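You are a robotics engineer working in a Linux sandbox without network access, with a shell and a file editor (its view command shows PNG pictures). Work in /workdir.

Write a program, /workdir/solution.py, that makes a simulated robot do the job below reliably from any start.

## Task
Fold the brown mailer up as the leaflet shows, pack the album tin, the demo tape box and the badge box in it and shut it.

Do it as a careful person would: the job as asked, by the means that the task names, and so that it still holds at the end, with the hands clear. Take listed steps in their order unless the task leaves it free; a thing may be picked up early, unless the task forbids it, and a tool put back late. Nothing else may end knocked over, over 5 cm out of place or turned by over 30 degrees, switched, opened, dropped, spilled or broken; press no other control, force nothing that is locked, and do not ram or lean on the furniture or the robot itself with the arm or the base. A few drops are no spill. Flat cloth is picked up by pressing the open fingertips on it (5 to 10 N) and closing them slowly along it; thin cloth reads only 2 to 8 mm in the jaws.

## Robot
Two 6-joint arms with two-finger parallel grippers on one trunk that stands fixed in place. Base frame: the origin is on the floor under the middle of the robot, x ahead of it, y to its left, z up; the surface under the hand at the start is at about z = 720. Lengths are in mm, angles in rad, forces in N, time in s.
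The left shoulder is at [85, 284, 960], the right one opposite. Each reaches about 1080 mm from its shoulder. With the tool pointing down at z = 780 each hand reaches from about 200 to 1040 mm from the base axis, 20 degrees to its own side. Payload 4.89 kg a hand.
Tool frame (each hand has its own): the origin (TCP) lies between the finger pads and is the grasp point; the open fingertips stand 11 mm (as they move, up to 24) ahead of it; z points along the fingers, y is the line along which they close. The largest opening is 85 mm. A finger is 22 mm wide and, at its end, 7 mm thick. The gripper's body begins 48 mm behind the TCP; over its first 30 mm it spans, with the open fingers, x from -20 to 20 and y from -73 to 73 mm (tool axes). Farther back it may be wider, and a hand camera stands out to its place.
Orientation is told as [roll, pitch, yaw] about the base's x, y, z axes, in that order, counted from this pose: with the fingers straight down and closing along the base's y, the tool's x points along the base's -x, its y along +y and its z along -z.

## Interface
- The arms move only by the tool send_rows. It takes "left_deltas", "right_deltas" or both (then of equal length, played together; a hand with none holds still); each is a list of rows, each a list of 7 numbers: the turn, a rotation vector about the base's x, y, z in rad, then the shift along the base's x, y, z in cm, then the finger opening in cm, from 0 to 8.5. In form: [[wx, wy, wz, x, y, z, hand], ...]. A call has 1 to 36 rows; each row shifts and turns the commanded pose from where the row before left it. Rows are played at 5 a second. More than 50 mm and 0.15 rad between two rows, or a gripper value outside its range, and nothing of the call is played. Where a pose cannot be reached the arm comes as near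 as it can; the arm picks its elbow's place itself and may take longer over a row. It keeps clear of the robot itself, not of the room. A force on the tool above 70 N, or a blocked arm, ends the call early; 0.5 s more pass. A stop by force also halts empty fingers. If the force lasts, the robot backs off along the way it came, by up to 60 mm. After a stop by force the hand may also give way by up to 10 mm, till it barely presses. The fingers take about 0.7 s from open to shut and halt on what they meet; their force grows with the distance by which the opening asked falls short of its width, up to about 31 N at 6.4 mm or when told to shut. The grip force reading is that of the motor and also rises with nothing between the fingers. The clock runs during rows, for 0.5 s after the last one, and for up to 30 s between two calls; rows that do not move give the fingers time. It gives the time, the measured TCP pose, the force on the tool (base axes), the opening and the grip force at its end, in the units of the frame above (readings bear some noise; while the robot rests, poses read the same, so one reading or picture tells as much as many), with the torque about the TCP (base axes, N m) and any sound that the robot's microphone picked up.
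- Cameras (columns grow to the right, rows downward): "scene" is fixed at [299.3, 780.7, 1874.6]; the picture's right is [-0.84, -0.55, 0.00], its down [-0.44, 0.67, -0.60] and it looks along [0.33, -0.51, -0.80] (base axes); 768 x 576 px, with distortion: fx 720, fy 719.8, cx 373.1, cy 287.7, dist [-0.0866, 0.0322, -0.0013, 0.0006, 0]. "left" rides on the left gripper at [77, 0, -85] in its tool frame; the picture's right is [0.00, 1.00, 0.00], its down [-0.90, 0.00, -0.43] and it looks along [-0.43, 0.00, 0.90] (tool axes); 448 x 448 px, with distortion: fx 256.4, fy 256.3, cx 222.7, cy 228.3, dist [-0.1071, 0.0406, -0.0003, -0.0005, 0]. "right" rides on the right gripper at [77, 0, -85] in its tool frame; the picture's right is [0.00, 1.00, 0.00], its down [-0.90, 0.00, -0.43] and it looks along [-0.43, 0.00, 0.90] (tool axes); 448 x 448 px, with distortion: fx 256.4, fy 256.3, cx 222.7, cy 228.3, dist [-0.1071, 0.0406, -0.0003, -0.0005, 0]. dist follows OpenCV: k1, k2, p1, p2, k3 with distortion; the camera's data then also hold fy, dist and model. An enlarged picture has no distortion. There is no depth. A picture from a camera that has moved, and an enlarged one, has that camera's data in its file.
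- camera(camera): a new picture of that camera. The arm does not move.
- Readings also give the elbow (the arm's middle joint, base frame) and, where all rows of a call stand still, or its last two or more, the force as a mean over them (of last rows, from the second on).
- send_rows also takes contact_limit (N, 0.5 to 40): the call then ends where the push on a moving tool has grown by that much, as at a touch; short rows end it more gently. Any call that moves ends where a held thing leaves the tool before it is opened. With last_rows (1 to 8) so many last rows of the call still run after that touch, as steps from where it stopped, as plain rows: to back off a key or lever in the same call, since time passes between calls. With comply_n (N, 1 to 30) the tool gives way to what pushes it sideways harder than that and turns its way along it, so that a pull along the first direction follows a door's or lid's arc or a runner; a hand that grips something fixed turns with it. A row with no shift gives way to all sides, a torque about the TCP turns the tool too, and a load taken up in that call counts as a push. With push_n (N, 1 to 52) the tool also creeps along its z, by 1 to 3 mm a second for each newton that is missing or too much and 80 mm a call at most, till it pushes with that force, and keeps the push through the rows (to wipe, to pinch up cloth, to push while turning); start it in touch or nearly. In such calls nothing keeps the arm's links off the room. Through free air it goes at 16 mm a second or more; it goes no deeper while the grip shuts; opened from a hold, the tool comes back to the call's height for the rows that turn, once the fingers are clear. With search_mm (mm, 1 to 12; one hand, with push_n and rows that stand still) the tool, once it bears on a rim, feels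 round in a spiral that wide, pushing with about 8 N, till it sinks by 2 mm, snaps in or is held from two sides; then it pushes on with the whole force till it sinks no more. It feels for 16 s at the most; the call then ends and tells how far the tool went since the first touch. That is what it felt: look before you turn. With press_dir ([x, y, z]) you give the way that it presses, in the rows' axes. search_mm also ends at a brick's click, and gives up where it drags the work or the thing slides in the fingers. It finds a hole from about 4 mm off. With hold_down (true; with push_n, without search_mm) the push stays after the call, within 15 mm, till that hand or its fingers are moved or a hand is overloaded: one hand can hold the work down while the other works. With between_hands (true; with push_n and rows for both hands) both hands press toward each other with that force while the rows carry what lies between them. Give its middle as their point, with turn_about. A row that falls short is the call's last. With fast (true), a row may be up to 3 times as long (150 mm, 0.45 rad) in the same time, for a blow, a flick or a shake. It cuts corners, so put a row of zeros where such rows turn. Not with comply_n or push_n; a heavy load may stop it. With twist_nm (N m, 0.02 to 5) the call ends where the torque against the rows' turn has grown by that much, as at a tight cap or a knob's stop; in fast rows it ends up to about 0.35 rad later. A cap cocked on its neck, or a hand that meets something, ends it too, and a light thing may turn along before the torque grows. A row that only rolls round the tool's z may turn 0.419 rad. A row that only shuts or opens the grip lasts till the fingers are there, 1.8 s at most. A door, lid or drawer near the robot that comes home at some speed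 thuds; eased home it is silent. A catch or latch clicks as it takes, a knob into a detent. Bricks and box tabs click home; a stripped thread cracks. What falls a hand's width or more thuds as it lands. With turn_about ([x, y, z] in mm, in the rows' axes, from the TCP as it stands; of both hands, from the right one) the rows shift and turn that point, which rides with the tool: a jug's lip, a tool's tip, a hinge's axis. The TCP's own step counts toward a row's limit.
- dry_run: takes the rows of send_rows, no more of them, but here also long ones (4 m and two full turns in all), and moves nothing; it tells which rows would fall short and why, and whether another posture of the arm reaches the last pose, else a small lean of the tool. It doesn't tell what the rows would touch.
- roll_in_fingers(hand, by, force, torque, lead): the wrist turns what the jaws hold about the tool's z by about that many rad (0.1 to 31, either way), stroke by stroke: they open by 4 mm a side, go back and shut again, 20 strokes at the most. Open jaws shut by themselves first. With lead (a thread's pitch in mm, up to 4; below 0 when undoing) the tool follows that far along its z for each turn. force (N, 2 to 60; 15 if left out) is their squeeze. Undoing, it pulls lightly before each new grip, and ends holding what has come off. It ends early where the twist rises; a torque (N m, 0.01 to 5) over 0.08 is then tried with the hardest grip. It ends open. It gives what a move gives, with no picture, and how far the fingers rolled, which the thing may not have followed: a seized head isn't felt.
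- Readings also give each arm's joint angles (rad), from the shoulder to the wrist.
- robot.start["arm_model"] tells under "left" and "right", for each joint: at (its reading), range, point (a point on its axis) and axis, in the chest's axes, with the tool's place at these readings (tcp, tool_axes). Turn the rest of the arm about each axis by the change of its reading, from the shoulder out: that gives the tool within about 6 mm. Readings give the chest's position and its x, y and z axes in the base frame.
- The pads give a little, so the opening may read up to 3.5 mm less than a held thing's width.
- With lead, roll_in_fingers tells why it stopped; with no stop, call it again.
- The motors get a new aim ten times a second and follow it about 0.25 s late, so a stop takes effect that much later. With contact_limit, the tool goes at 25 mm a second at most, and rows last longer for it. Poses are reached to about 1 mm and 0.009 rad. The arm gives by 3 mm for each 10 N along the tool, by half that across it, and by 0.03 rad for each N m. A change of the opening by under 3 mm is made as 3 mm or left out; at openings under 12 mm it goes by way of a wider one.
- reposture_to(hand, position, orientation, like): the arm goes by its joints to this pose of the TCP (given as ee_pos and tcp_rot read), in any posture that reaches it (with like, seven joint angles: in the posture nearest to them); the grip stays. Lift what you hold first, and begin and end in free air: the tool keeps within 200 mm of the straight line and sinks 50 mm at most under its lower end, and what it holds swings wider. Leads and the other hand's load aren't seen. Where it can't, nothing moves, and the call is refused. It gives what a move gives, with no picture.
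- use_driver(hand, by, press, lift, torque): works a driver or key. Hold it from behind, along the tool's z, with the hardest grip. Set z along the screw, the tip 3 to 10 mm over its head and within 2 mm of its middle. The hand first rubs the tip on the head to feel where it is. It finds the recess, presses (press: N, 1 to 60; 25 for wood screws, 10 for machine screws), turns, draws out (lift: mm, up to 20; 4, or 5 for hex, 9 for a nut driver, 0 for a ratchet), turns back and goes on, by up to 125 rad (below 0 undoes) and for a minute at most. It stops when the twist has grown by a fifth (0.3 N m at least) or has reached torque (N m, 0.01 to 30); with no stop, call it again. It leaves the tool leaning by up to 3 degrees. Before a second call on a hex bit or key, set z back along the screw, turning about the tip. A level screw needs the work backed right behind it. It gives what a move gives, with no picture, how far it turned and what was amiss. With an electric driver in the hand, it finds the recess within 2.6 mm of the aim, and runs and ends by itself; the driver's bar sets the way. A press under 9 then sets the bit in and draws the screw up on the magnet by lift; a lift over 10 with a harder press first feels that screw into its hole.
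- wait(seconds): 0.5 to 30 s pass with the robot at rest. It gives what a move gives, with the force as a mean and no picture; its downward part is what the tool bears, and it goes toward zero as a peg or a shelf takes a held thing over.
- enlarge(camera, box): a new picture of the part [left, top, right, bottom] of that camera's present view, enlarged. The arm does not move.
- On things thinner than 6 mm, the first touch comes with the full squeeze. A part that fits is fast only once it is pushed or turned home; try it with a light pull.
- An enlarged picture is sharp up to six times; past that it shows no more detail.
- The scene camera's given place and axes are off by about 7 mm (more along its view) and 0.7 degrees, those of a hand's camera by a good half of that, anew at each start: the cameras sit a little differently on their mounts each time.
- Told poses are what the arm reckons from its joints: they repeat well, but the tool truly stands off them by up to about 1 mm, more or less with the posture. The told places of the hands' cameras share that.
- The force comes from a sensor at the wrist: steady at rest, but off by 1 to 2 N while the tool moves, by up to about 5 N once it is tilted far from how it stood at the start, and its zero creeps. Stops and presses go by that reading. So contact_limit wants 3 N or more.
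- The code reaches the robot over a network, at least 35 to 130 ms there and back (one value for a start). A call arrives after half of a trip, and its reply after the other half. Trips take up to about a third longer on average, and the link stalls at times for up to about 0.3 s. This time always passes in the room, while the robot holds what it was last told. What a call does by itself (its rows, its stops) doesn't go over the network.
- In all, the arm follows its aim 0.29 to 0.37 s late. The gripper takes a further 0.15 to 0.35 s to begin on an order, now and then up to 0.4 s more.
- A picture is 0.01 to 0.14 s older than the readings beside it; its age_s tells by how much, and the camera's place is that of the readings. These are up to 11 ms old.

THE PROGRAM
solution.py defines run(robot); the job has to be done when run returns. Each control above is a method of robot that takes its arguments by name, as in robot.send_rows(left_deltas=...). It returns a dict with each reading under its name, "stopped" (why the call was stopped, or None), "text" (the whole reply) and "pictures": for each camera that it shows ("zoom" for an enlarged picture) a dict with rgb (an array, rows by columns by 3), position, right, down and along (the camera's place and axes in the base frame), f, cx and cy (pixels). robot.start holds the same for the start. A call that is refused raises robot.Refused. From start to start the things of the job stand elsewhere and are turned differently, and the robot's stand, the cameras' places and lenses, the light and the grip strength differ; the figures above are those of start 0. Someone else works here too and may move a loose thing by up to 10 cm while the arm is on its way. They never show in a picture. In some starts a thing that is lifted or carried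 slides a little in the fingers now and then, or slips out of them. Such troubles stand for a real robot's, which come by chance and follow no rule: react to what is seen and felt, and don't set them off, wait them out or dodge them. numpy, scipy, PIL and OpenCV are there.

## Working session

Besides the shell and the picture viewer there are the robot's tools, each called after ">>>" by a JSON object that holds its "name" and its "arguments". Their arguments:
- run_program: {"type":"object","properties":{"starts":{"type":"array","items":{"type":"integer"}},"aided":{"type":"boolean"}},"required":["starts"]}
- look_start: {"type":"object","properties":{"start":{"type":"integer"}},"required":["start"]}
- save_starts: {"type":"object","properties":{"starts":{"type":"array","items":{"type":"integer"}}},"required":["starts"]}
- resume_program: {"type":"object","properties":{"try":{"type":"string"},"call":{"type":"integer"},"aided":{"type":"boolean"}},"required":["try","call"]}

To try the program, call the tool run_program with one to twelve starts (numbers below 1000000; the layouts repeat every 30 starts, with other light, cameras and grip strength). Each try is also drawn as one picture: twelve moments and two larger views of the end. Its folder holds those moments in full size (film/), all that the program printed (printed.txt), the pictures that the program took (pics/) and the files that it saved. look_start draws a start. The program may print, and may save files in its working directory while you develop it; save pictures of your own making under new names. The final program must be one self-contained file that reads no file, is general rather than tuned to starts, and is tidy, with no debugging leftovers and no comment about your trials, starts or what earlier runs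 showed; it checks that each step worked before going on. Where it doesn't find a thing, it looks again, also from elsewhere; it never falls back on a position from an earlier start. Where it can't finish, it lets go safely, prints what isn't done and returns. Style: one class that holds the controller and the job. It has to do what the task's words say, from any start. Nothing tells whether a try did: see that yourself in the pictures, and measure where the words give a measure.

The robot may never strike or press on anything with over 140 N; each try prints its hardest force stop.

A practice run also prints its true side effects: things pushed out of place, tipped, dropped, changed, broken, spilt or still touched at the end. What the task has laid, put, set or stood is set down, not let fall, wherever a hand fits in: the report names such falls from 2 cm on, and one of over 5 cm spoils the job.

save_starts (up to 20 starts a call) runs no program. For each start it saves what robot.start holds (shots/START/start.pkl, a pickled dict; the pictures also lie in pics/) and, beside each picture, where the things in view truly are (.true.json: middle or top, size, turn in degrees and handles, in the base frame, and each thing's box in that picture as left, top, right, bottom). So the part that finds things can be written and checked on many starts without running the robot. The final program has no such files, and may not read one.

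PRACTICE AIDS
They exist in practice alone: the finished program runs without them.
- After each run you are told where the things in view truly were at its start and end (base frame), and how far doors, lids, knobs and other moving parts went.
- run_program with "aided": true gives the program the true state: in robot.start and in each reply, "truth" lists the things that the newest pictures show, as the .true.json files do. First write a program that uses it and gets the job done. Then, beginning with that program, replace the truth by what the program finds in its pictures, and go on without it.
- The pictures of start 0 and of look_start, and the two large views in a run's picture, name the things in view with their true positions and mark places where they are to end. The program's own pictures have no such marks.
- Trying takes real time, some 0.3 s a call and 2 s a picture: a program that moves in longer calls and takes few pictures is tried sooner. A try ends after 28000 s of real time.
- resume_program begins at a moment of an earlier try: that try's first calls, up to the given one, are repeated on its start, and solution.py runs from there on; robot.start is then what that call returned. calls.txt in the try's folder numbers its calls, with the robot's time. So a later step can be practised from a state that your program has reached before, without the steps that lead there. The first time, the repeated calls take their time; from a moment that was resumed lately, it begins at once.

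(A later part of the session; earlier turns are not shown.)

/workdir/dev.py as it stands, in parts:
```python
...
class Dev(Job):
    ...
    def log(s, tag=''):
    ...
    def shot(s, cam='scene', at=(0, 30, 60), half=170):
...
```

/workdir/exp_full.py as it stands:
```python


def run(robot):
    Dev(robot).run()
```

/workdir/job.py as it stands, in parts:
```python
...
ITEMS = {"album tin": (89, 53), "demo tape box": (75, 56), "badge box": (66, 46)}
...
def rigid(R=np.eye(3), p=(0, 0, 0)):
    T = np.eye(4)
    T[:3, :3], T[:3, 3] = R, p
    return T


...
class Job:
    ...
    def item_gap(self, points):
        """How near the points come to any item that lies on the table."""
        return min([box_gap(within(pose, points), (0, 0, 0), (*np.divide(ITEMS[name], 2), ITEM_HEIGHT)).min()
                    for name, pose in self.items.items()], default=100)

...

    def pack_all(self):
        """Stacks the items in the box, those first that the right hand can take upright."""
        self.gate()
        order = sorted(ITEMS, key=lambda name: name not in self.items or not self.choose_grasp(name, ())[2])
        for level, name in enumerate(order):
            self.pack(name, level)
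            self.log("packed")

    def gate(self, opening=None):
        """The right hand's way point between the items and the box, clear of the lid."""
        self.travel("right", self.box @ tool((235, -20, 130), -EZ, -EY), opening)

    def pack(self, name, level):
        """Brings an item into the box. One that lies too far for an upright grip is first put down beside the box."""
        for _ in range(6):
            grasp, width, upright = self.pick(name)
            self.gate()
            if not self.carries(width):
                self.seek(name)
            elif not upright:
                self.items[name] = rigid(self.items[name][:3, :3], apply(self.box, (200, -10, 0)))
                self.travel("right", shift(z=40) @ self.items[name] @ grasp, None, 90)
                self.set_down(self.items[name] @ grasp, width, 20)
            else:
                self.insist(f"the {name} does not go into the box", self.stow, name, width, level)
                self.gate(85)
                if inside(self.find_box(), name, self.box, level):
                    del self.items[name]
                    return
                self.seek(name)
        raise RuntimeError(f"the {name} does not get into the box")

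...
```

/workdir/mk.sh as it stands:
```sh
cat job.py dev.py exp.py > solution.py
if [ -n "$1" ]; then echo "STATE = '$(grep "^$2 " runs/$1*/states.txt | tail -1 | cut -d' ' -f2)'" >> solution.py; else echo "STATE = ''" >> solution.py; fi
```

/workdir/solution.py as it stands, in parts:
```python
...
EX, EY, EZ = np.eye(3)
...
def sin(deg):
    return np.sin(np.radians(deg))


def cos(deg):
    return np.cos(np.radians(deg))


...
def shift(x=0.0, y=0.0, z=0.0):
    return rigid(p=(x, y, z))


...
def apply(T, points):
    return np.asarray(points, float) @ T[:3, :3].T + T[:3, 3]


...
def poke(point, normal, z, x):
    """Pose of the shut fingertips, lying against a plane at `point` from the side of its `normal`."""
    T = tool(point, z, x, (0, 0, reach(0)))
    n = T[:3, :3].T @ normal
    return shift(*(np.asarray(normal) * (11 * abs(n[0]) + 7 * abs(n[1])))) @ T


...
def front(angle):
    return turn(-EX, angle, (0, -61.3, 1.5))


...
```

```bash
cd /workdir; grep -h "^#[0-9]* front t" runs/05[1356]*/log.txt | cut -c1-140 | head -40; cat > exp.py <<'E'

class Exp(Dev):
    def go(s, hand, *path, **o):
        if o.get('contact_limit') == 40:
            s.log('before')
            r = super().go(hand, *path, **o)
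            print(s.last['text'][:900], file=s.f, flush=True)
            s.log('after'); s.shot('left'); s.shot('right'); s.shot(at=(20, -20, 30), half=120)
            raise RuntimeError('enough')
        return super().go(hand, *path, **o)
    def withdraw(s): pass
def run(robot):
    Exp(robot).run()
E
sh mk.sh
```

```text
#43 front t121 LF[-1,3,18] Lerr2 RF[11,-17,31] Rerr16 M[1,1,1],-88,0 F=162 rfe=-79 lfe=-79
#46 front t124 LF[-2,-0,21] Lerr2 RF[8,-18,29] Rerr16 M[-0,3,1],-87,0 F=162 rfe=-79 lfe=-79
#45 front t122 LF[0,0,19] Lerr3 RF[9,-16,29] Rerr16 M[-0,4,1],-90,0 F=162 rfe=-79 lfe=-79
#43 front t118 LF[-1,2,19] Lerr2 RF[7,-17,27] Rerr17 M[0,1,1],-87,0 F=162 rfe=-79 lfe=-79
#43 front t116 LF[-0,-2,20] Lerr2 RF[9,-15,29] Rerr17 M[-1,2,1],-87,0 F=162 rfe=-79 lfe=-79
#43 front t123 LF[1,4,19] Lerr2 RF[6,-12,31] Rerr17 M[-1,2,1],-90,0 F=162 rfe=-79 lfe=-79
#43 front t112 LF[0,3,19] Lerr2 RF[9,-16,30] Rerr17 M[1,2,1],-87,0 F=162 rfe=-79 lfe=-79
#43 front t117 LF[-1,1,19] Lerr2 RF[5,-14,30] Rerr17 M[0,2,1],-87,0 F=162 rfe=-79 lfe=-79
#54 front t150 LF[-1,2,19] Lerr2 RF[9,-18,30] Rerr17 M[1,2,1],-87,0 F=162 rfe=-79 lfe=-79
#43 front t118 LF[-3,2,20] Lerr2 RF[8,-14,28] Rerr16 M[-0,1,1],-87,0 F=162 rfe=-79 lfe=-79
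#43 front t117 LF[-3,1,21] Lerr2 RF[7,-14,32] Rerr17 M[0,2,1],-91,0 F=162 rfe=-79 lfe=-79
#43 front t114 LF[-1,4,18] Lerr2 RF[6,-15,31] Rerr16 M[0,3,1],-90,0 F=162 rfe=-79 lfe=-79
#43 front t114 LF[-1,3,19] Lerr2 RF[7,-15,32] Rerr17 M[1,2,1],-87,0 F=162 rfe=-79 lfe=-79
#43 front t113 LF[-1,-0,19] Lerr3 RF[4,-12,28] Rerr16 M[0,2,1],-87,0 F=162 rfe=-79 lfe=-79
#43 front t112 LF[-1,1,21] Lerr2 RF[10,-14,29] Rerr17 M[0,4,1],-91,0 F=162 rfe=-79 lfe=-79
#43 front t115 LF[1,1,21] RF[6,-15,31] Rerr17 M[-0,1,1],-88,0 F=162 rfe=-79 lfe=-79
#45 front t124 LF[-2,1,20] Lerr2 RF[7,-14,30] Rerr17 M[1,3,1],-87,0 F=162 rfe=-79 lfe=-79
#43 front t116 LF[-2,1,20] RF[6,-16,27] Rerr17 M[2,1,1],-87,0 F=162 rfe=-79 lfe=-79
#43 front t115 LF[-0,0,19] Lerr2 RF[10,-15,31] Rerr16 M[0,3,1],-91,0 F=162 rfe=-79 lfe=-79
#43 front t116 LF[-0,2,21] Lerr2 RF[5,-12,28] Rerr18 M[1,1,1],-87,0 F=162 rfe=-79 lfe=-79
#43 front t115 LF[-0,2,19] Lerr2 RF[6,-13,31] Rerr16 M[1,2,1],-88,0 F=162 rfe=-79 lfe=-79
#43 front t110 LF[-1,-1,21] Lerr2 RF[5,-13,31] Rerr16 M[1,2,1],-87,0 F=162 rfe=-79 lfe=-79
#43 front t112 LF[-0,1,21] Lerr2 RF[9,-19,29] Rerr16 M[1,3,1],-87,0 F=162 rfe=-79 lfe=-79
#43 front t114 LF[0,2,20] Lerr2 RF[9,-20,31] Rerr17 M[-0,2,1],-90,0 F=162 rfe=-79 lfe=-79
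#45 front t124 LF[-1,2,19] Lerr2 RF[7,-19,34] Rerr17 M[1,2,1],-87,0 F=162 rfe=-79 lfe=-79
#43 front t115 LF[-2,3,19] Lerr2 RF[8,-21,33] Rerr17 M[-1,2,1],-87,0 F=162 rfe=-79 lfe=-79
#43 front t111 LF[0,3,20] Lerr2 RF[8,-14,30] Rerr17 M[-1,2,1],-88,0 F=162 rfe=-79 lfe=-79
#46 front t121 LF[-0,2,20] Lerr2 RF[7,-13,31] Rerr16 M[1,2,1],-88,0 F=162 rfe=-79 lfe=-79
#46 front t121 LF[-1,2,18] Lerr2 RF[7,-17,31] Rerr17 M[1,1,1],-90,0 F=162 rfe=-79 lfe=-79
#46 front t111 LF[-1,-0,21] RF[6,-15,32] Rerr16 M[1,2,1],-87,0 F=162 rfe=-79 lfe=-79
#80 front t191 LF[-1,1,20] Lerr2 RF[10,-18,30] Rerr16 M[1,4,1],-87,0 F=162 rfe=-79 lfe=-79
#46 front t119 LF[1,3,19] Lerr2 RF[10,-17,30] Rerr17 M[-1,3,1],-91,0 F=162 rfe=-79 lfe=-79
#48 front t130 LF[0,-0,20] Lerr2 RF[9,-17,33] Rerr17 M[1,2,1],-87,0 F=162 rfe=-79 lfe=-79
#46 front t120 LF[-1,3,20] Lerr2 RF[7,-19,33] Rerr17 M[-1,2,1],-88,0 F=162 rfe=-79 lfe=-79
```

>>> {"name": "run_program", "arguments": {"starts": [144,188], "aided": true}}

```text
start 144: the program ran to its end; ended at 117 s after 49 calls; force stops 1, the hardest at 70 N; side effects: band box is still touched; band box front is still touched; picture: runs/058_start144/film.png
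truly, at the start (base frame, mm): brown mailer middle [681.0, 195.0, 721.0], turned -63.0 degrees; album tin middle [736.0, -140.0, 728.0], turned -51.0 degrees; brown mailer inside top [685.0, 197.0, 723.0], turned -63.0 degrees; demo tape box middle [629.0, -123.0, 728.0], turned -118.0 degrees; badge box middle [838.0, -236.0, 728.0], turned 174.0 degrees; brown mailer left outer wall middle [623.0, 311.0, 721.0], turned to 0.0 degrees (shut 90.0, open 0.0); red-dot key middle [678.0, -305.0, 730.0], turned -87.0 degrees; black-dot key middle [673.0, -370.0, 730.0], turned -92.0 degrees; brown mailer left back ear middle [715.0, 344.0, 721.0], turned to 0.0 degrees (shut 90.0, open 0.0); brown mailer left wall top middle [605.0, 347.0, 721.0], turned to 0.0 degrees (shut 90.0, open 0.0); purple-dot key middle [848.0, -305.0, 730.0], turned -88.0 degrees; brown mailer back wall middle [769.0, 239.0, 721.0], turned to -0.0 degrees (shut 90.0, open 0.0); brown mailer left front ear middle [542.0, 257.0, 721.0], turned to -0.0 degrees (shut 90.0, open 0.0); yellow-dot key middle [848.0, -370.0, 730.0], turned -93.0 degrees; brown mailer left inner wall middle [588.0, 382.0, 721.0], turned to 0.0 degrees (shut 90.0, open 0.0); brown mailer front wall middle [594.0, 152.0, 721.0], turned to 0.0 degrees (shut 90.0, open 0.0)
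truly, at the end (base frame, mm): brown mailer middle [652.0, 256.0, 721.0], turned -87.0 degrees; album tin middle [736.0, -140.0, 728.0], turned -51.0 degrees; brown mailer inside top [656.0, 256.0, 723.0], turned -87.0 degrees; demo tape box middle [629.0, -123.0, 728.0], turned -118.0 degrees; badge box middle [838.0, -236.0, 728.0], turned 174.0 degrees; brown mailer front wall middle [620.0, 254.0, 743.0], turned to 144.5 degrees (shut 90.0, open 0.0); brown mailer back wall middle [750.0, 261.0, 722.0], turned to 0.1 degrees (shut 90.0, open 0.0); brown mailer right front ear middle [618.0, 139.0, 751.0], turned to -24.9 degrees (shut 90.0, open 0.0); brown mailer right outer wall middle [658.0, 126.0, 722.0], turned to 0.6 degrees (shut 90.0, open 0.0); brown mailer right back ear middle [754.0, 143.0, 722.0], turned to 0.2 degrees (shut 90.0, open 0.0); brown mailer left front ear middle [606.0, 369.0, 751.0], turned to -24.9 degrees (shut 90.0, open 0.0); brown mailer right wall top middle [661.0, 86.0, 722.0], turned to -0.1 degrees (shut 90.0, open 0.0); brown mailer left back ear middle [742.0, 378.0, 722.0], turned to 0.2 degrees (shut 90.0, open 0.0); brown mailer left outer wall middle [645.0, 386.0, 722.0], turned to 0.2 degrees (shut 90.0, open 0.0); brown mailer lid middle [846.0, 266.0, 722.0], turned to -0.1 degrees (shut 90.0, open 0.0); brown mailer right lid wing middle [852.0, 157.0, 722.0], turned to 0.0 degrees (shut 90.0, open 0.0)
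truly, parts that move: brown mailer left outer wall turns from 90 (shut) to 0 (open) degrees: 0 at the start, 0 to 0.3 on the way, 0.2 at the end; brown mailer left back ear turns from 90 (shut) to 0 (open) degrees: 0 at the start, 0 to 0.2 on the way, 0.2 at the end; brown mailer left wall top turns from 90 (shut) to 0 (open) degrees: 0 at the start, 0 to 0 on the way, 0 at the end; brown mailer back wall turns from 90 (shut) to 0 (open) degrees: -0 at the start, -0 to 0.1 on the way, 0.1 at the end; brown mailer left front ear turns from 90 (shut) to 0 (open) degrees: -0 at the start, -25.9 to -0 on the way, -24.9 at the end; brown mailer left inner wall turns from 90 (shut) to 0 (open) degrees: 0 at the start, 0 to 0 on the way, -0 at the end; brown mailer front wall turns from 90 (shut) to 0 (open) degrees: 0 at the start, 0 to 144.8 on the way, 144.5 at the end; brown mailer left lid wing turns from 90 (shut) to 0 (open) degrees: 0 at the start, 0 to 0 on the way, 0 at the end
Stopped: enough. Not done: the front and back walls, the side walls, packing, the lid's flap and wings, shutting the lid.

start 188: the program ran to its end; ended at 121 s after 49 calls; force stops 0; side effects: band box is still touched; band box front is still touched; picture: runs/058_start188/film.png
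truly, at the start (base frame, mm): brown mailer middle [710.0, 242.0, 721.0], turned -106.0 degrees; album tin middle [749.0, -30.0, 728.0], turned -119.0 degrees; brown mailer inside top [714.0, 241.0, 723.0], turned -106.0 degrees; demo tape box middle [858.0, -44.0, 728.0], turned -73.0 degrees; badge box middle [797.0, -165.0, 728.0], turned -12.0 degrees; red-dot key middle [728.0, -255.0, 730.0], turned -87.0 degrees; black-dot key middle [723.0, -320.0, 730.0], turned -92.0 degrees; sharp key middle [693.0, -400.0, 736.0], turned -87.0 degrees; brown mailer left front ear middle [649.0, 381.0, 721.0], turned to -0.0 degrees (shut 90.0, open 0.0); brown mailer left outer wall middle [746.0, 367.0, 721.0], turned to 0.0 degrees (shut 90.0, open 0.0); brown mailer left wall top middle [757.0, 405.0, 721.0], turned to 0.0 degrees (shut 90.0, open 0.0); brown mailer left inner wall middle [768.0, 443.0, 721.0], turned to 0.0 degrees (shut 90.0, open 0.0); sharp key middle [693.0, -450.0, 736.0], turned -92.0 degrees; brown mailer front wall middle [616.0, 269.0, 721.0], turned to 0.0 degrees (shut 90.0, open 0.0); brown mailer left back ear middle [835.0, 328.0, 721.0], turned to 0.0 degrees (shut 90.0, open 0.0); sharp key middle [693.0, -500.0, 736.0], turned -89.0 degrees
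truly, at the end (base frame, mm): brown mailer middle [670.0, 250.0, 721.0], turned -91.0 degrees; brown mailer inside top [674.0, 250.0, 723.0], turned -91.0 degrees; badge box middle [797.0, -165.0, 728.0], turned -12.0 degrees; brown mailer front wall middle [642.0, 251.0, 733.0], turned to 161.9 degrees (shut 90.0, open 0.0); brown mailer right front ear middle [632.0, 155.0, 758.0], turned to -78.8 degrees (shut 90.0, open 0.0); brown mailer back wall middle [768.0, 249.0, 721.0], turned to 0.0 degrees (shut 90.0, open 0.0); brown mailer right outer wall middle [668.0, 120.0, 722.0], turned to 0.0 degrees (shut 90.0, open 0.0); brown mailer right back ear middle [765.0, 132.0, 722.0], turned to 0.1 degrees (shut 90.0, open 0.0); brown mailer left front ear middle [634.0, 346.0, 758.0], turned to -78.8 degrees (shut 90.0, open 0.0); brown mailer right wall top middle [668.0, 80.0, 722.0], turned to -0.0 degrees (shut 90.0, open 0.0); brown mailer left back ear middle [767.0, 367.0, 722.0], turned to 0.0 degrees (shut 90.0, open 0.0); brown mailer left outer wall middle [671.0, 380.0, 721.0], turned to 0.0 degrees (shut 90.0, open 0.0); brown mailer lid middle [864.0, 248.0, 722.0], turned to -0.0 degrees (shut 90.0, open 0.0); brown mailer right lid wing middle [863.0, 139.0, 722.0], turned to 0.0 degrees (shut 90.0, open 0.0); brown mailer right inner wall middle [667.0, 41.0, 722.0], turned to -0.0 degrees (shut 90.0, open 0.0); brown mailer left wall top middle [671.0, 420.0, 722.0], turned to 0.1 degrees (shut 90.0, open 0.0)
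truly, parts that move: brown mailer left front ear turns from 90 (shut) to 0 (open) degrees: -0 at the start, -78.8 to -0 on the way, -78.8 at the end; brown mailer left outer wall turns from 90 (shut) to 0 (open) degrees: 0 at the start, 0 to 0.3 on the way, 0 at the end; brown mailer left wall top turns from 90 (shut) to 0 (open) degrees: 0 at the start, 0 to 0.1 on the way, 0.1 at the end; brown mailer left inner wall turns from 90 (shut) to 0 (open) degrees: 0 at the start, 0 to 0 on the way, 0 at the end; brown mailer front wall turns from 90 (shut) to 0 (open) degrees: 0 at the start, 0 to 161.9 on the way, 161.9 at the end; brown mailer left back ear turns from 90 (shut) to 0 (open) degrees: 0 at the start, 0 to 0 on the way, 0 at the end; brown mailer back wall turns from 90 (shut) to 0 (open) degrees: -0 at the start, -0 to -0 on the way, 0 at the end; brown mailer right back ear turns from 90 (shut) to 0 (open) degrees: 0 at the start, 0 to 0.1 on the way, 0.1 at the end
Stopped: enough. Not done: the front and back walls, the side walls, packing, the lid's flap and wings, shutting the lid.
```

```bash
cd /workdir; tail -22 runs/058_start144/log.txt | cut -c1-420; echo; grep -A3 before runs/058_start188/log.txt | cut -c1-200; grep after runs/058_start188/log.txt; ls runs/058_start144/pics | tail -6; python3 - <<'E'
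import cv2,glob,numpy as np
fs=sorted(glob.glob('runs/058_start144/pics/*.png'))[-3:]+sorted(glob.glob('runs/058_start188/pics/*.png'))[-3:]
ims=[cv2.imread(f) for f in fs]; ims=[cv2.resize(i,(int(i.shape[1]*400/i.shape[0]),400)) for i in ims]
a,b=np.hstack(ims[:3]),np.hstack(ims[3:]); w=min(a.shape[1],b.shape[1])
cv2.imwrite('tmp/m.png',np.vstack([a[:,:w],b[:,:w]]))
E
```

```text
left_ee_pos: [690.6, 236.3, 748.7]
left_tcp_rot: [0.0, 0.487, 0.056]
left_wrist_force: [0.0, -0.1, 0.8]
left_moment: [0.03, 0.08, 0.0]
left_width: 0.0
left_finger_force: 19.5
left_joint angles: [0.058, 0.908, 0.0, 1.237, 1.66, 1.518, 0.101]
left_elbow: [393.8, 394.0, 1222.0]
right_ee_pos: [621.6, 222.9, 773.2]
right_tcp_rot: [-0.002, -0.7, 0.052]
right_wrist_force: [-0.7, -0.2, 5.5]
right_moment: [-0.12, 0.03, -0.05]
right_width: 0.0
right_finger_force: 20.0
right_joint angles: [0.824, 1.047, 0.0, 1.271, 2.861, 2.037, 0.639]
right_elbow: [305.1, -144.9, 1172.1]
right joints allow a turn about the tool's z of: [2.269, -3.665]
chest position: [-0.3, -0.2, 960.1]
chest axes: [[1.0, 0.0, 0.0003], [0.0, 1.0, 0.0001], [-0.0003, -0.0001, 1.0]]
stops so far: 1, the hardest at 70 N
stopped in row 14 (left hand): the force on the tool passed its limit at 70 N (the readings are from after 
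#46 after t117 Lerr3 RF[0,-1,5] M[-2,6,1],-87,0 F=145 rfe=-26 lfe=-26

#45 before t116 LF[-0,-2,19] Lerr2 RF[-1,-4,2] M[2,3,1],-91,0 F=126
t: 121.0
left_ee_pos: [709.1, 231.5, 749.4]
left_tcp_rot: [0.007, 0.477, -0.005]
#46 after t121 LF[-0,1,19] Lerr2 RF[9,-18,32] Rerr17 M[2,4,1],-91,0 F=162 rfe=-79 lfe=-79
062_left.json
062_left.png
063_right.json
063_right.png
064_zoom.json
064_zoom.png
```

View /workdir/tmp/m.png

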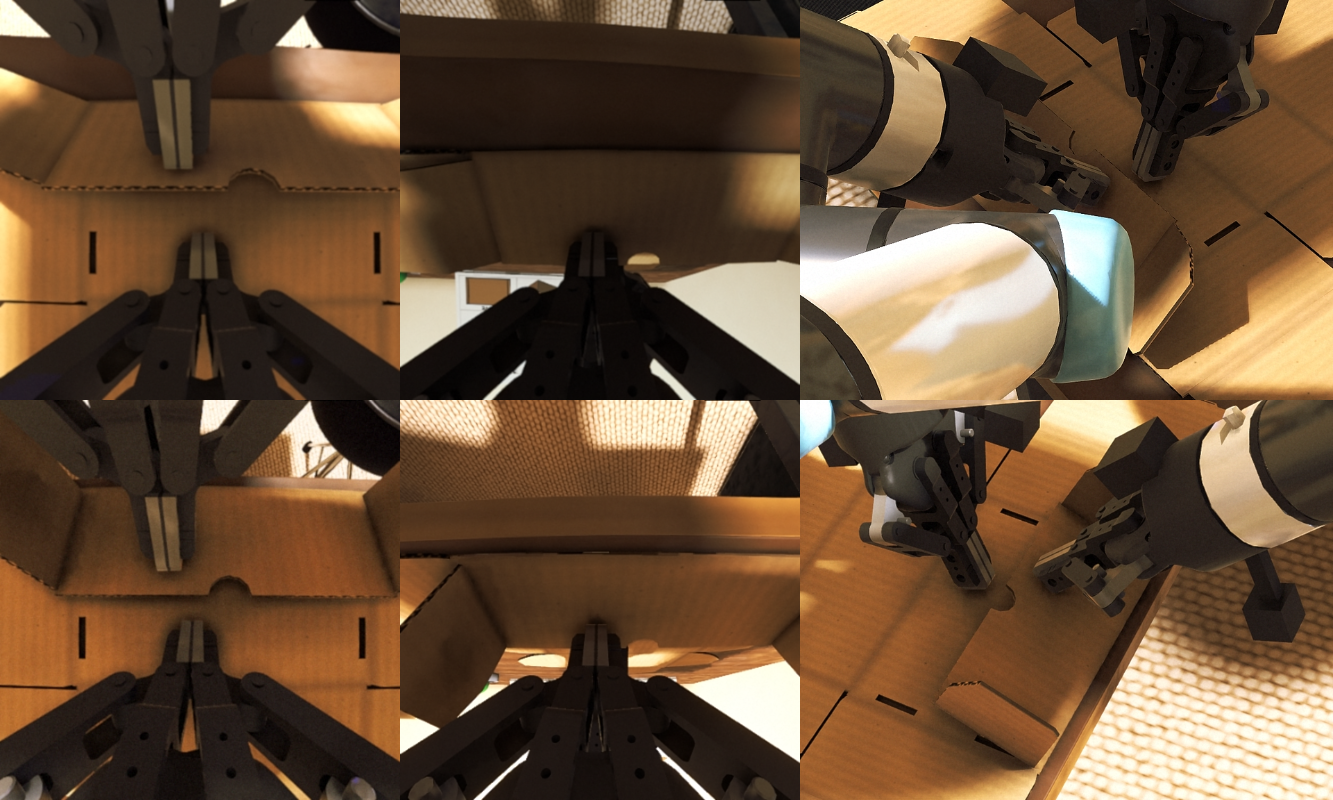

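```bash
cd /workdir; grep -H "passed its limit" runs/0[2-5]*/log.txt | grep STOP | cut -c1-150 | tail -20; ls -d runs/0[3-5]*_start* | wc -l; grep -B3 -A12 "#45 before" runs/058_start144/log.txt | cut -c1-200 | head -12; grep -h "stopped in row 14" runs/058_start144/log.txt | tail -1
```

```text
runs/021_start0/log.txt:   STOP stopped in row 4 (left hand): the force on the tool passed its limit at 70 N (the readings are from after the stop); t
runs/035_start0/log.txt:   STOP stopped in row 2 (left hand): the force on the tool passed its limit at 70 N (the readings are from after the stop); t
runs/035_start0/log.txt:   STOP stopped in row 4 (left hand): the force on the tool passed its limit at 80 N (the readings are from after the stop); t
runs/035_start0/log.txt:   STOP stopped in row 4 (left hand): the force on the tool passed its limit at 86 N (the readings are from after the stop); t
runs/035_start0/log.txt:   STOP stopped in row 4 (left hand): the force on the tool passed its limit at 88 N (the readings are from after the stop); t
runs/035_start0/log.txt:   STOP stopped in row 5 (left hand): the force on the tool passed its limit at 87 N (the readings are from after the stop); t
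runs/035_start0/log.txt:   STOP stopped in row 3 (left hand): the force on the tool passed its limit at 92 N (the readings are from after the stop); t
runs/037_start4/log.txt:   STOP stopped in row 4 (left hand): the force on the tool passed its limit at 70 N (the readings are from after the stop); t
runs/038_start4/log.txt:   STOP stopped in row 4 (left hand): the force on the tool passed its limit at 70 N (the readings are from after the stop); t
runs/042_start4/log.txt:   STOP stopped in row 16 (left hand): the force on the tool passed its limit at 70 N (the readings are from after the stop); 
runs/058_start144/log.txt:   STOP stopped in row 14 (left hand): the force on the tool passed its limit at 70 N (the readings are from after the stop)
109
   see #37 [646. 254.] [317]/[444] err[-0.9,0.3] 0.0
#41 pressed t106 LF[0,-6,20] M[-1,0,1],-87,0 album[398,70,8],-51,0 demo [376,-36,8],-118,0 badge[500,166,8],174,0
   see #42 [646. 254.] [164]/[180] err[-0.7,-0.3] 0.0
#45 before t113 LF[-0,-2,19] Lerr2 M[-1,2,1],-87,0 F=126
   STOP stopped in row 14 (left hand): the force on the tool passed its limit at 70 N (the readings are from after the stop); the commanded pose is now the me
t: 116.6
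left_ee_pos: [690.6, 236.3, 748.7]
left_tcp_rot: [0.0, 0.487, 0.056]
left_wrist_force: [0.0, -0.1, 0.8]
left_moment: [0.03, 0.08, 0.0]
left_width: 0.0
left_finger_force: 19.5
stopped in row 14 (left hand): the force on the tool passed its limit at 70 N (the readings are from after 
```

```bash
cd /workdir; sed -n '40,50p' runs/058_start144/calls.txt; cut -c1-4 runs/058_start144/states.txt | tr '\n' ' '; cat > exp.py <<'E'

class Exp(Dev):
    def run(s):
        def stick(angle, radius=58, off=(0, 0, 0)):
            T = front(angle)
            point = apply(T, (32, -61.3 - radius, 0))
            return s.box @ shift(*off) @ poke(point, -T[:3, 2], (0, sin(40), -cos(40)), -EY), 0
        s.last = s.robot.start
        angles = [*range(132, 184, 3), 183]
        for part in (angles[:9], *[[a] for a in angles[9:]]):
            s.go("right", *[stick(a) for a in part], contact_limit=40)
            s.log(f"{part[-1]} {s.last['left_wrist_force']} {s.last['left_ee_pos']} {s.last['left_moment']}")
def run(robot):
    Exp(robot).run()
E
sh mk.sh 058_start144 45; tail -c 100 solution.py
```

```text
40 104.3 s send_rows
41 106.0 s send_rows
42 106.0 s camera
43 109.2 s send_rows
44 110.5 s send_rows
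45 113.3 s send_rows
46 116.6 s send_rows
47 116.7 s camera
48 116.8 s camera
49 116.8 s enlarge
23 8 32 8 33 8 41 8 45 8 46 8 4000000060b66463c00000000000808640947494628c06636c69636b73944b008c016e944b2d8c0470696373944b0e752e'
```

>>> {"name": "resume_program", "arguments": {"try": "058_start144", "call": 45, "aided": true}}

```text
start 144: the program ran to its end; ended at 125 s after 11 calls; force stops 0; side effects: band box is still touched; band box front is still touched; picture: runs/059_start144/film.png
truly, at the start (base frame, mm): brown mailer middle [681.0, 195.0, 721.0], turned -63.0 degrees; album tin middle [736.0, -140.0, 728.0], turned -51.0 degrees; brown mailer inside top [685.0, 197.0, 723.0], turned -63.0 degrees; demo tape box middle [629.0, -123.0, 728.0], turned -118.0 degrees; badge box middle [838.0, -236.0, 728.0], turned 174.0 degrees; brown mailer left outer wall middle [623.0, 311.0, 721.0], turned to 0.0 degrees (shut 90.0, open 0.0); red-dot key middle [678.0, -305.0, 730.0], turned -87.0 degrees; black-dot key middle [673.0, -370.0, 730.0], turned -92.0 degrees; brown mailer left back ear middle [715.0, 344.0, 721.0], turned to 0.0 degrees (shut 90.0, open 0.0); brown mailer left wall top middle [605.0, 347.0, 721.0], turned to 0.0 degrees (shut 90.0, open 0.0); purple-dot key middle [848.0, -305.0, 730.0], turned -88.0 degrees; brown mailer back wall middle [769.0, 239.0, 721.0], turned to -0.0 degrees (shut 90.0, open 0.0); brown mailer left front ear middle [542.0, 257.0, 721.0], turned to -0.0 degrees (shut 90.0, open 0.0); yellow-dot key middle [848.0, -370.0, 730.0], turned -93.0 degrees; brown mailer left inner wall middle [588.0, 382.0, 721.0], turned to 0.0 degrees (shut 90.0, open 0.0); brown mailer front wall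 middle [594.0, 152.0, 721.0], turned to 0.0 degrees (shut 90.0, open 0.0)
truly, at the end (base frame, mm): brown mailer middle [648.0, 255.0, 721.0], turned -87.0 degrees; album tin middle [736.0, -140.0, 728.0], turned -51.0 degrees; brown mailer inside top [652.0, 255.0, 723.0], turned -87.0 degrees; demo tape box middle [629.0, -123.0, 728.0], turned -118.0 degrees; badge box middle [838.0, -236.0, 728.0], turned 174.0 degrees; brown mailer front wall middle [621.0, 253.0, 733.0], turned to 161.8 degrees (shut 90.0, open 0.0); brown mailer right front ear middle [617.0, 158.0, 758.0], turned to -78.8 degrees (shut 90.0, open 0.0); brown mailer back wall middle [746.0, 260.0, 721.0], turned to 0.0 degrees (shut 90.0, open 0.0); brown mailer right outer wall middle [656.0, 125.0, 722.0], turned to 0.1 degrees (shut 90.0, open 0.0); brown mailer right back ear middle [751.0, 143.0, 722.0], turned to 0.1 degrees (shut 90.0, open 0.0); brown mailer left front ear middle [607.0, 348.0, 758.0], turned to -78.8 degrees (shut 90.0, open 0.0); brown mailer right wall top middle [658.0, 85.0, 722.0], turned to -0.0 degrees (shut 90.0, open 0.0); brown mailer left back ear middle [738.0, 378.0, 722.0], turned to 0.1 degrees (shut 90.0, open 0.0); brown mailer lid middle [843.0, 266.0, 722.0], turned to -0.0 degrees (shut 90.0, open 0.0); brown mailer left outer wall middle [641.0, 385.0, 722.0], turned to 0.0 degrees (shut 90.0, open 0.0); brown mailer right lid wing middle [849.0, 157.0, 722.0], turned to 0.0 degrees (shut 90.0, open 0.0)
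truly, parts that move: brown mailer left outer wall turns from 90 (shut) to 0 (open) degrees: 0 at the start, 0 to 0.3 on the way, 0 at the end; brown mailer left back ear turns from 90 (shut) to 0 (open) degrees: 0 at the start, 0 to 0.1 on the way, 0.1 at the end; brown mailer left wall top turns from 90 (shut) to 0 (open) degrees: 0 at the start, 0 to 0 on the way, 0 at the end; brown mailer back wall turns from 90 (shut) to 0 (open) degrees: -0 at the start, -0 to -0 on the way, 0 at the end; brown mailer left front ear turns from 90 (shut) to 0 (open) degrees: -0 at the start, -78.9 to -0 on the way, -78.8 at the end; brown mailer left inner wall turns from 90 (shut) to 0 (open) degrees: 0 at the start, 0 to 0 on the way, -0 at the end; brown mailer front wall turns from 90 (shut) to 0 (open) degrees: 0 at the start, 0 to 161.8 on the way, 161.8 at the end; brown mailer left lid wing turns from 90 (shut) to 0 (open) degrees: 0 at the start, 0 to 0 on the way, 0 at the end
```

```bash
cd /workdir; cut -c1-220 runs/059_start144/log.txt
```

```text
#46 156 [-1.4, 0.6, 20.7] [690.1, 236.4, 748.3] [0.11, 0.14, -0.03] t116 LF[-1,-1,21] Lerr2 RF[4,-9,11] Rerr6 M[-1,2,1],-87,0 F=145 rfe=-21 lfe=-21
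#47 159 [-1.1, 0.6, 20.2] [690.2, 236.4, 748.3] [0.11, 0.18, -0.04] t117 LF[-1,-1,20] Lerr2 RF[5,-10,12] Rerr7 M[-1,2,1],-87,0 F=148 rfe=-28 lfe=-28
#48 162 [-0.8, 0.7, 20.3] [690.2, 236.5, 748.3] [0.11, 0.17, -0.04] t118 LF[-1,-1,20] Lerr2 RF[4,-10,13] Rerr8 M[-1,2,1],-87,0 F=149 rfe=-34 lfe=-34
#49 165 [-1.0, 0.8, 20.2] [690.2, 236.5, 748.3] [0.08, 0.18, -0.02] t118 LF[-1,-1,20] Lerr2 RF[5,-8,12] Rerr7 M[-1,2,1],-87,0 F=154 rfe=-51 lfe=-51
#50 168 [-1.0, 1.0, 20.8] [690.3, 236.5, 748.3] [0.07, 0.17, -0.01] t119 LF[-1,-1,21] Lerr2 RF[4,-6,10] Rerr6 M[-1,2,1],-87,0 F=159 rfe=-69 lfe=-69
#51 171 [-0.9, 0.9, 20.6] [690.3, 236.5, 748.3] [0.07, 0.14, -0.02] t120 LF[-1,-1,21] Lerr2 RF[5,-7,13] Rerr7 M[-1,2,1],-87,0 F=160 rfe=-73 lfe=-73
#52 174 [-0.3, 1.0, 20.1] [690.3, 236.5, 748.3] [0.09, 0.14, -0.02] t121 LF[-1,-0,20] Lerr2 RF[7,-10,17] Rerr9 M[-1,2,1],-87,0 F=161 rfe=-76 lfe=-76
#53 177 [0.1, 0.9, 19.7] [690.3, 236.5, 748.3] [0.11, 0.16, -0.04] t122 LF[-1,0,20] Lerr2 RF[8,-12,20] Rerr11 M[-1,2,1],-87,0 rfe=-77 lfe=-77
#54 180 [0.2, 1.1, 19.4] [690.4, 236.5, 748.3] [0.12, 0.12, -0.04] t123 LF[-1,0,19] Lerr2 RF[9,-13,25] Rerr13 M[-1,2,1],-87,0 rfe=-78 lfe=-78
#55 183 [0.7, 1.0, 19.4] [690.4, 236.5, 748.3] [0.11, 0.11, -0.03] t124 LF[-1,1,19] Lerr2 RF[8,-15,28] Rerr16 M[-1,2,1],-87,0 F=162
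#56 183 [0.7, 1.1, 18.9] [690.4, 236.6, 748.3] [0.12, 0.11, -0.04] t125 LF[-1,1,19] Lerr2 RF[8,-15,29] Rerr16 M[-1,2,1],-87,0
```

```bash
cd /workdir; cp final_057.py solution.py; cat > t26.py <<'E'
import cv2,glob,numpy as np,sys
rows=[]
for d in sorted(glob.glob(f'runs/{sys.argv[1]}_start*')):
    fs=sorted(glob.glob(d+'/pics/*_left.png')); 
    ims=[cv2.imread(f)[50:230,110:340] for f in (fs[-5],fs[-1])]
    im=np.hstack([cv2.convertScaleAbs(ims[0],alpha=1.4),ims[1]]); cv2.putText(im,d.split('start')[1],(2,14),0,.5,(255,255,255),1); rows.append(im)
rows+=[rows[0]*0]*(-len(rows)%3)
cv2.imwrite('tmp/m.png',np.vstack([np.hstack(rows[i:i+3]) for i in range(0,len(rows),3)]))
E
python3 t26.py 057
```

```text
(no output)
```

View /workdir/tmp/m.png

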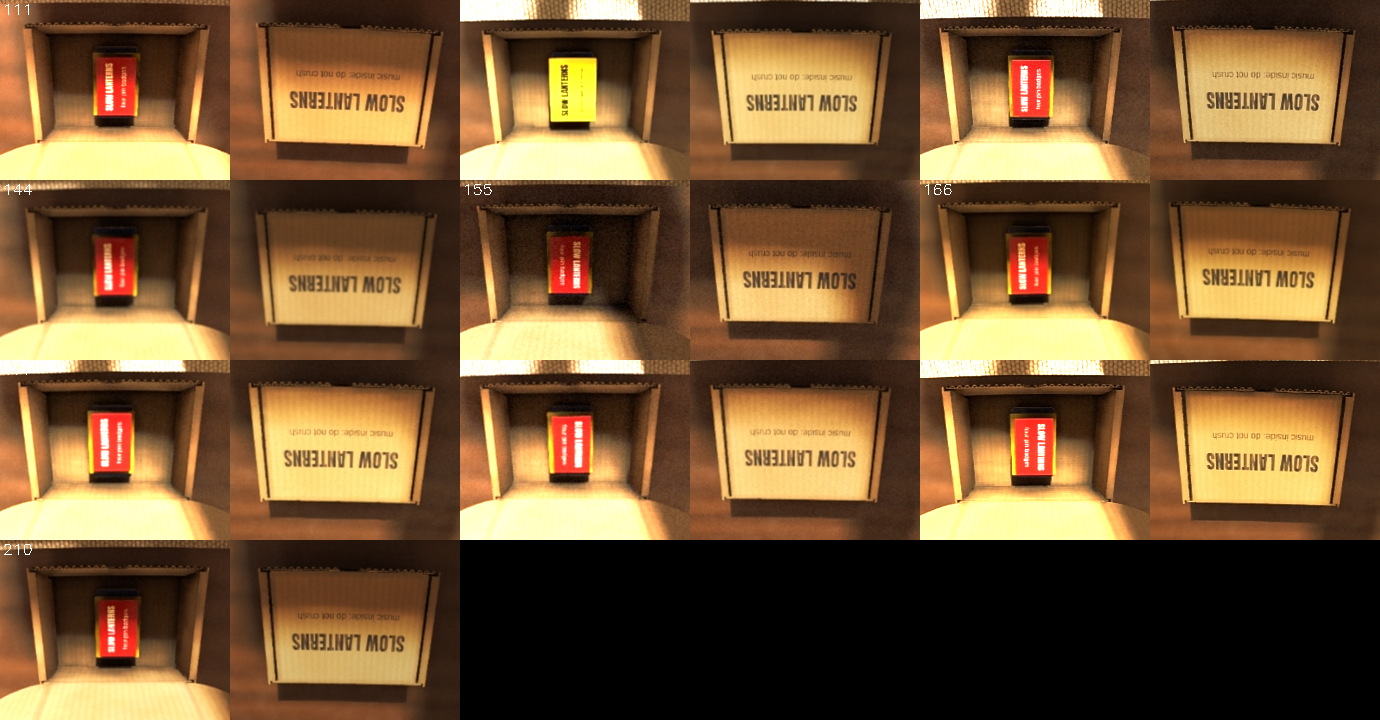

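```bash
cd /workdir; python3 - <<'E'
s=open('job.py').read()
old=s[s.index('    def pack_all(self):'):s.index('    def gate(self')]
new='''    def pack_all(self):
        """Stacks the items in the box, from the largest up."""
        self.gate()
        for level, name in enumerate(ITEMS):
            self.pack(name, level)
            self.log("packed")

'''
s=s.replace(old,new)
s=s.replace('''                self.items[name] = rigid(self.items[name][:3, :3], apply(self.box, (200, -10, 0)))
''','''                places = apply(self.box, [(x, -10, 0) for x in (200, 260, 320)])
                free = max(places, key=lambda place: min(75, self.item_gap(place)))
                self.items[name] = rigid(self.items[name][:3, :3], free)
''')
open('job.py','w').write(s)
E
cat t19.py; ls shots | tr '\n' ' '
```

```text
"""reach sweep for packing, with a slip at each carry"""
import sys,numpy as np,job as m
from multiprocessing import Pool
class J(m.Job):
    def __init__(s,box,item):
        s.box=box; s.pose={'left':box@m.tool((-235,-50,170),-m.EZ,-m.EY),'right':box@m.tool((235,-20,130),-m.EZ,-m.EY)}; s.grip=dict(left=85,right=85)
        s.last={'left_width':3,'right_width':56}; s.worst=(0,''); s.roll=0; s.items={'demo tape box':item}; s.true=item; s.ball=None; s.slips=1; s.tilt=None
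    def move(s,paths,*a,**k):
        for h,p in paths.items():
            for T,g in p:
                if T is not None:
                    for k in (.33,.67,1):
                        st,r=m.posture(h,m.between(s.pose[h],T,k))
                        if h=='right': s.worst=max(s.worst,(round(st),'/'.join(sys._getframe(i).f_code.co_name for i in (2,3,4)))); s.roll=max(s.roll,abs(r))
                    s.pose[h]=T
                if g is not None: s.grip[h]=g
        return False
    def measured(s,h): return s.pose[h]
    def look(s,h): return s
    def locate(s,*a,**k): return True
    def log(s,t=''): pass
    def seen_item(s,*a): pass
    def note_things(s,v): s.items['demo tape box']=s.true
    def take(s,g,w,u):
        if s.tilt is None: s.tilt=round(np.degrees(np.arccos(min(1,-g[2,2]))))
        s.last['right_width']=w; return super().take(g,w,u)
    def set_down(s,*a): s.true=s.items['demo tape box']; super().set_down(*a)
    def pick(s,n):
        r=super().pick(n)
        if s.slips: s.slips=0; s.last['right_width']=0
        return r
m.spot=lambda j,n,h=None:j.true if h is None else None; m.inside=lambda *a:True
def one(k):
    r=np.random.default_rng(k); box=m.on_table(*[(583,255),(633,255),(683,216)][k%3],-90)
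    while True:
        x,y=r.uniform(560,1080),r.uniform(-330,130)
        if np.hypot(x-60,y+420)<1100 and m.within(box,(x,y,720))[0]>170: break
    j=J(box,m.on_table(x,y,r.uniform(0,180))); j.pack('demo tape box',0)
    return j.worst,round(j.roll),round(x),round(y),round(np.hypot(x-60,y+420)),j.tilt,k%3
if __name__=='__main__':
    R=sorted(Pool(8).map(one,range(240)),reverse=True)
    for r in R[:25]: print(r)
    print(max(r[1] for r in R), np.percentile([r[0][0] for r in R],[10,50,80,90]))
0 1 10 11 12 13 14 15 16 17 18 19 2 3 30 31 32 33 34 35 36 37 38 39 4 40 41 42 43 44 45 46 47 48 49 5 6 7 8 9 
```

```bash
cd /workdir; cp exp_full.py exp.py; sh mk.sh; for n in 2 5 16; do python3 mock.py $n x | tail -5 | cut -c1-150; done; python3 t19.py | tail -1; python3 mkfinal.py; cp solution.py final_060.py; cp job.py job_060.py
```

```text
front        t95 Rz=-16 grip=15 
The mailer is folded, packed and shut.
box [677. 221.] t 508
front        t92 grip=15 
The mailer is folded, packed and shut.
box [630. 264.] t 530
front        t92 grip=15 
The mailer is folded, packed and shut.
box [630. 255.] t 521
180 [757.  794.  802.  806.1]
unused top ['run']
unused methods ['__init__', 'run']
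unknown attrs set()
1126 lines; max 120
```

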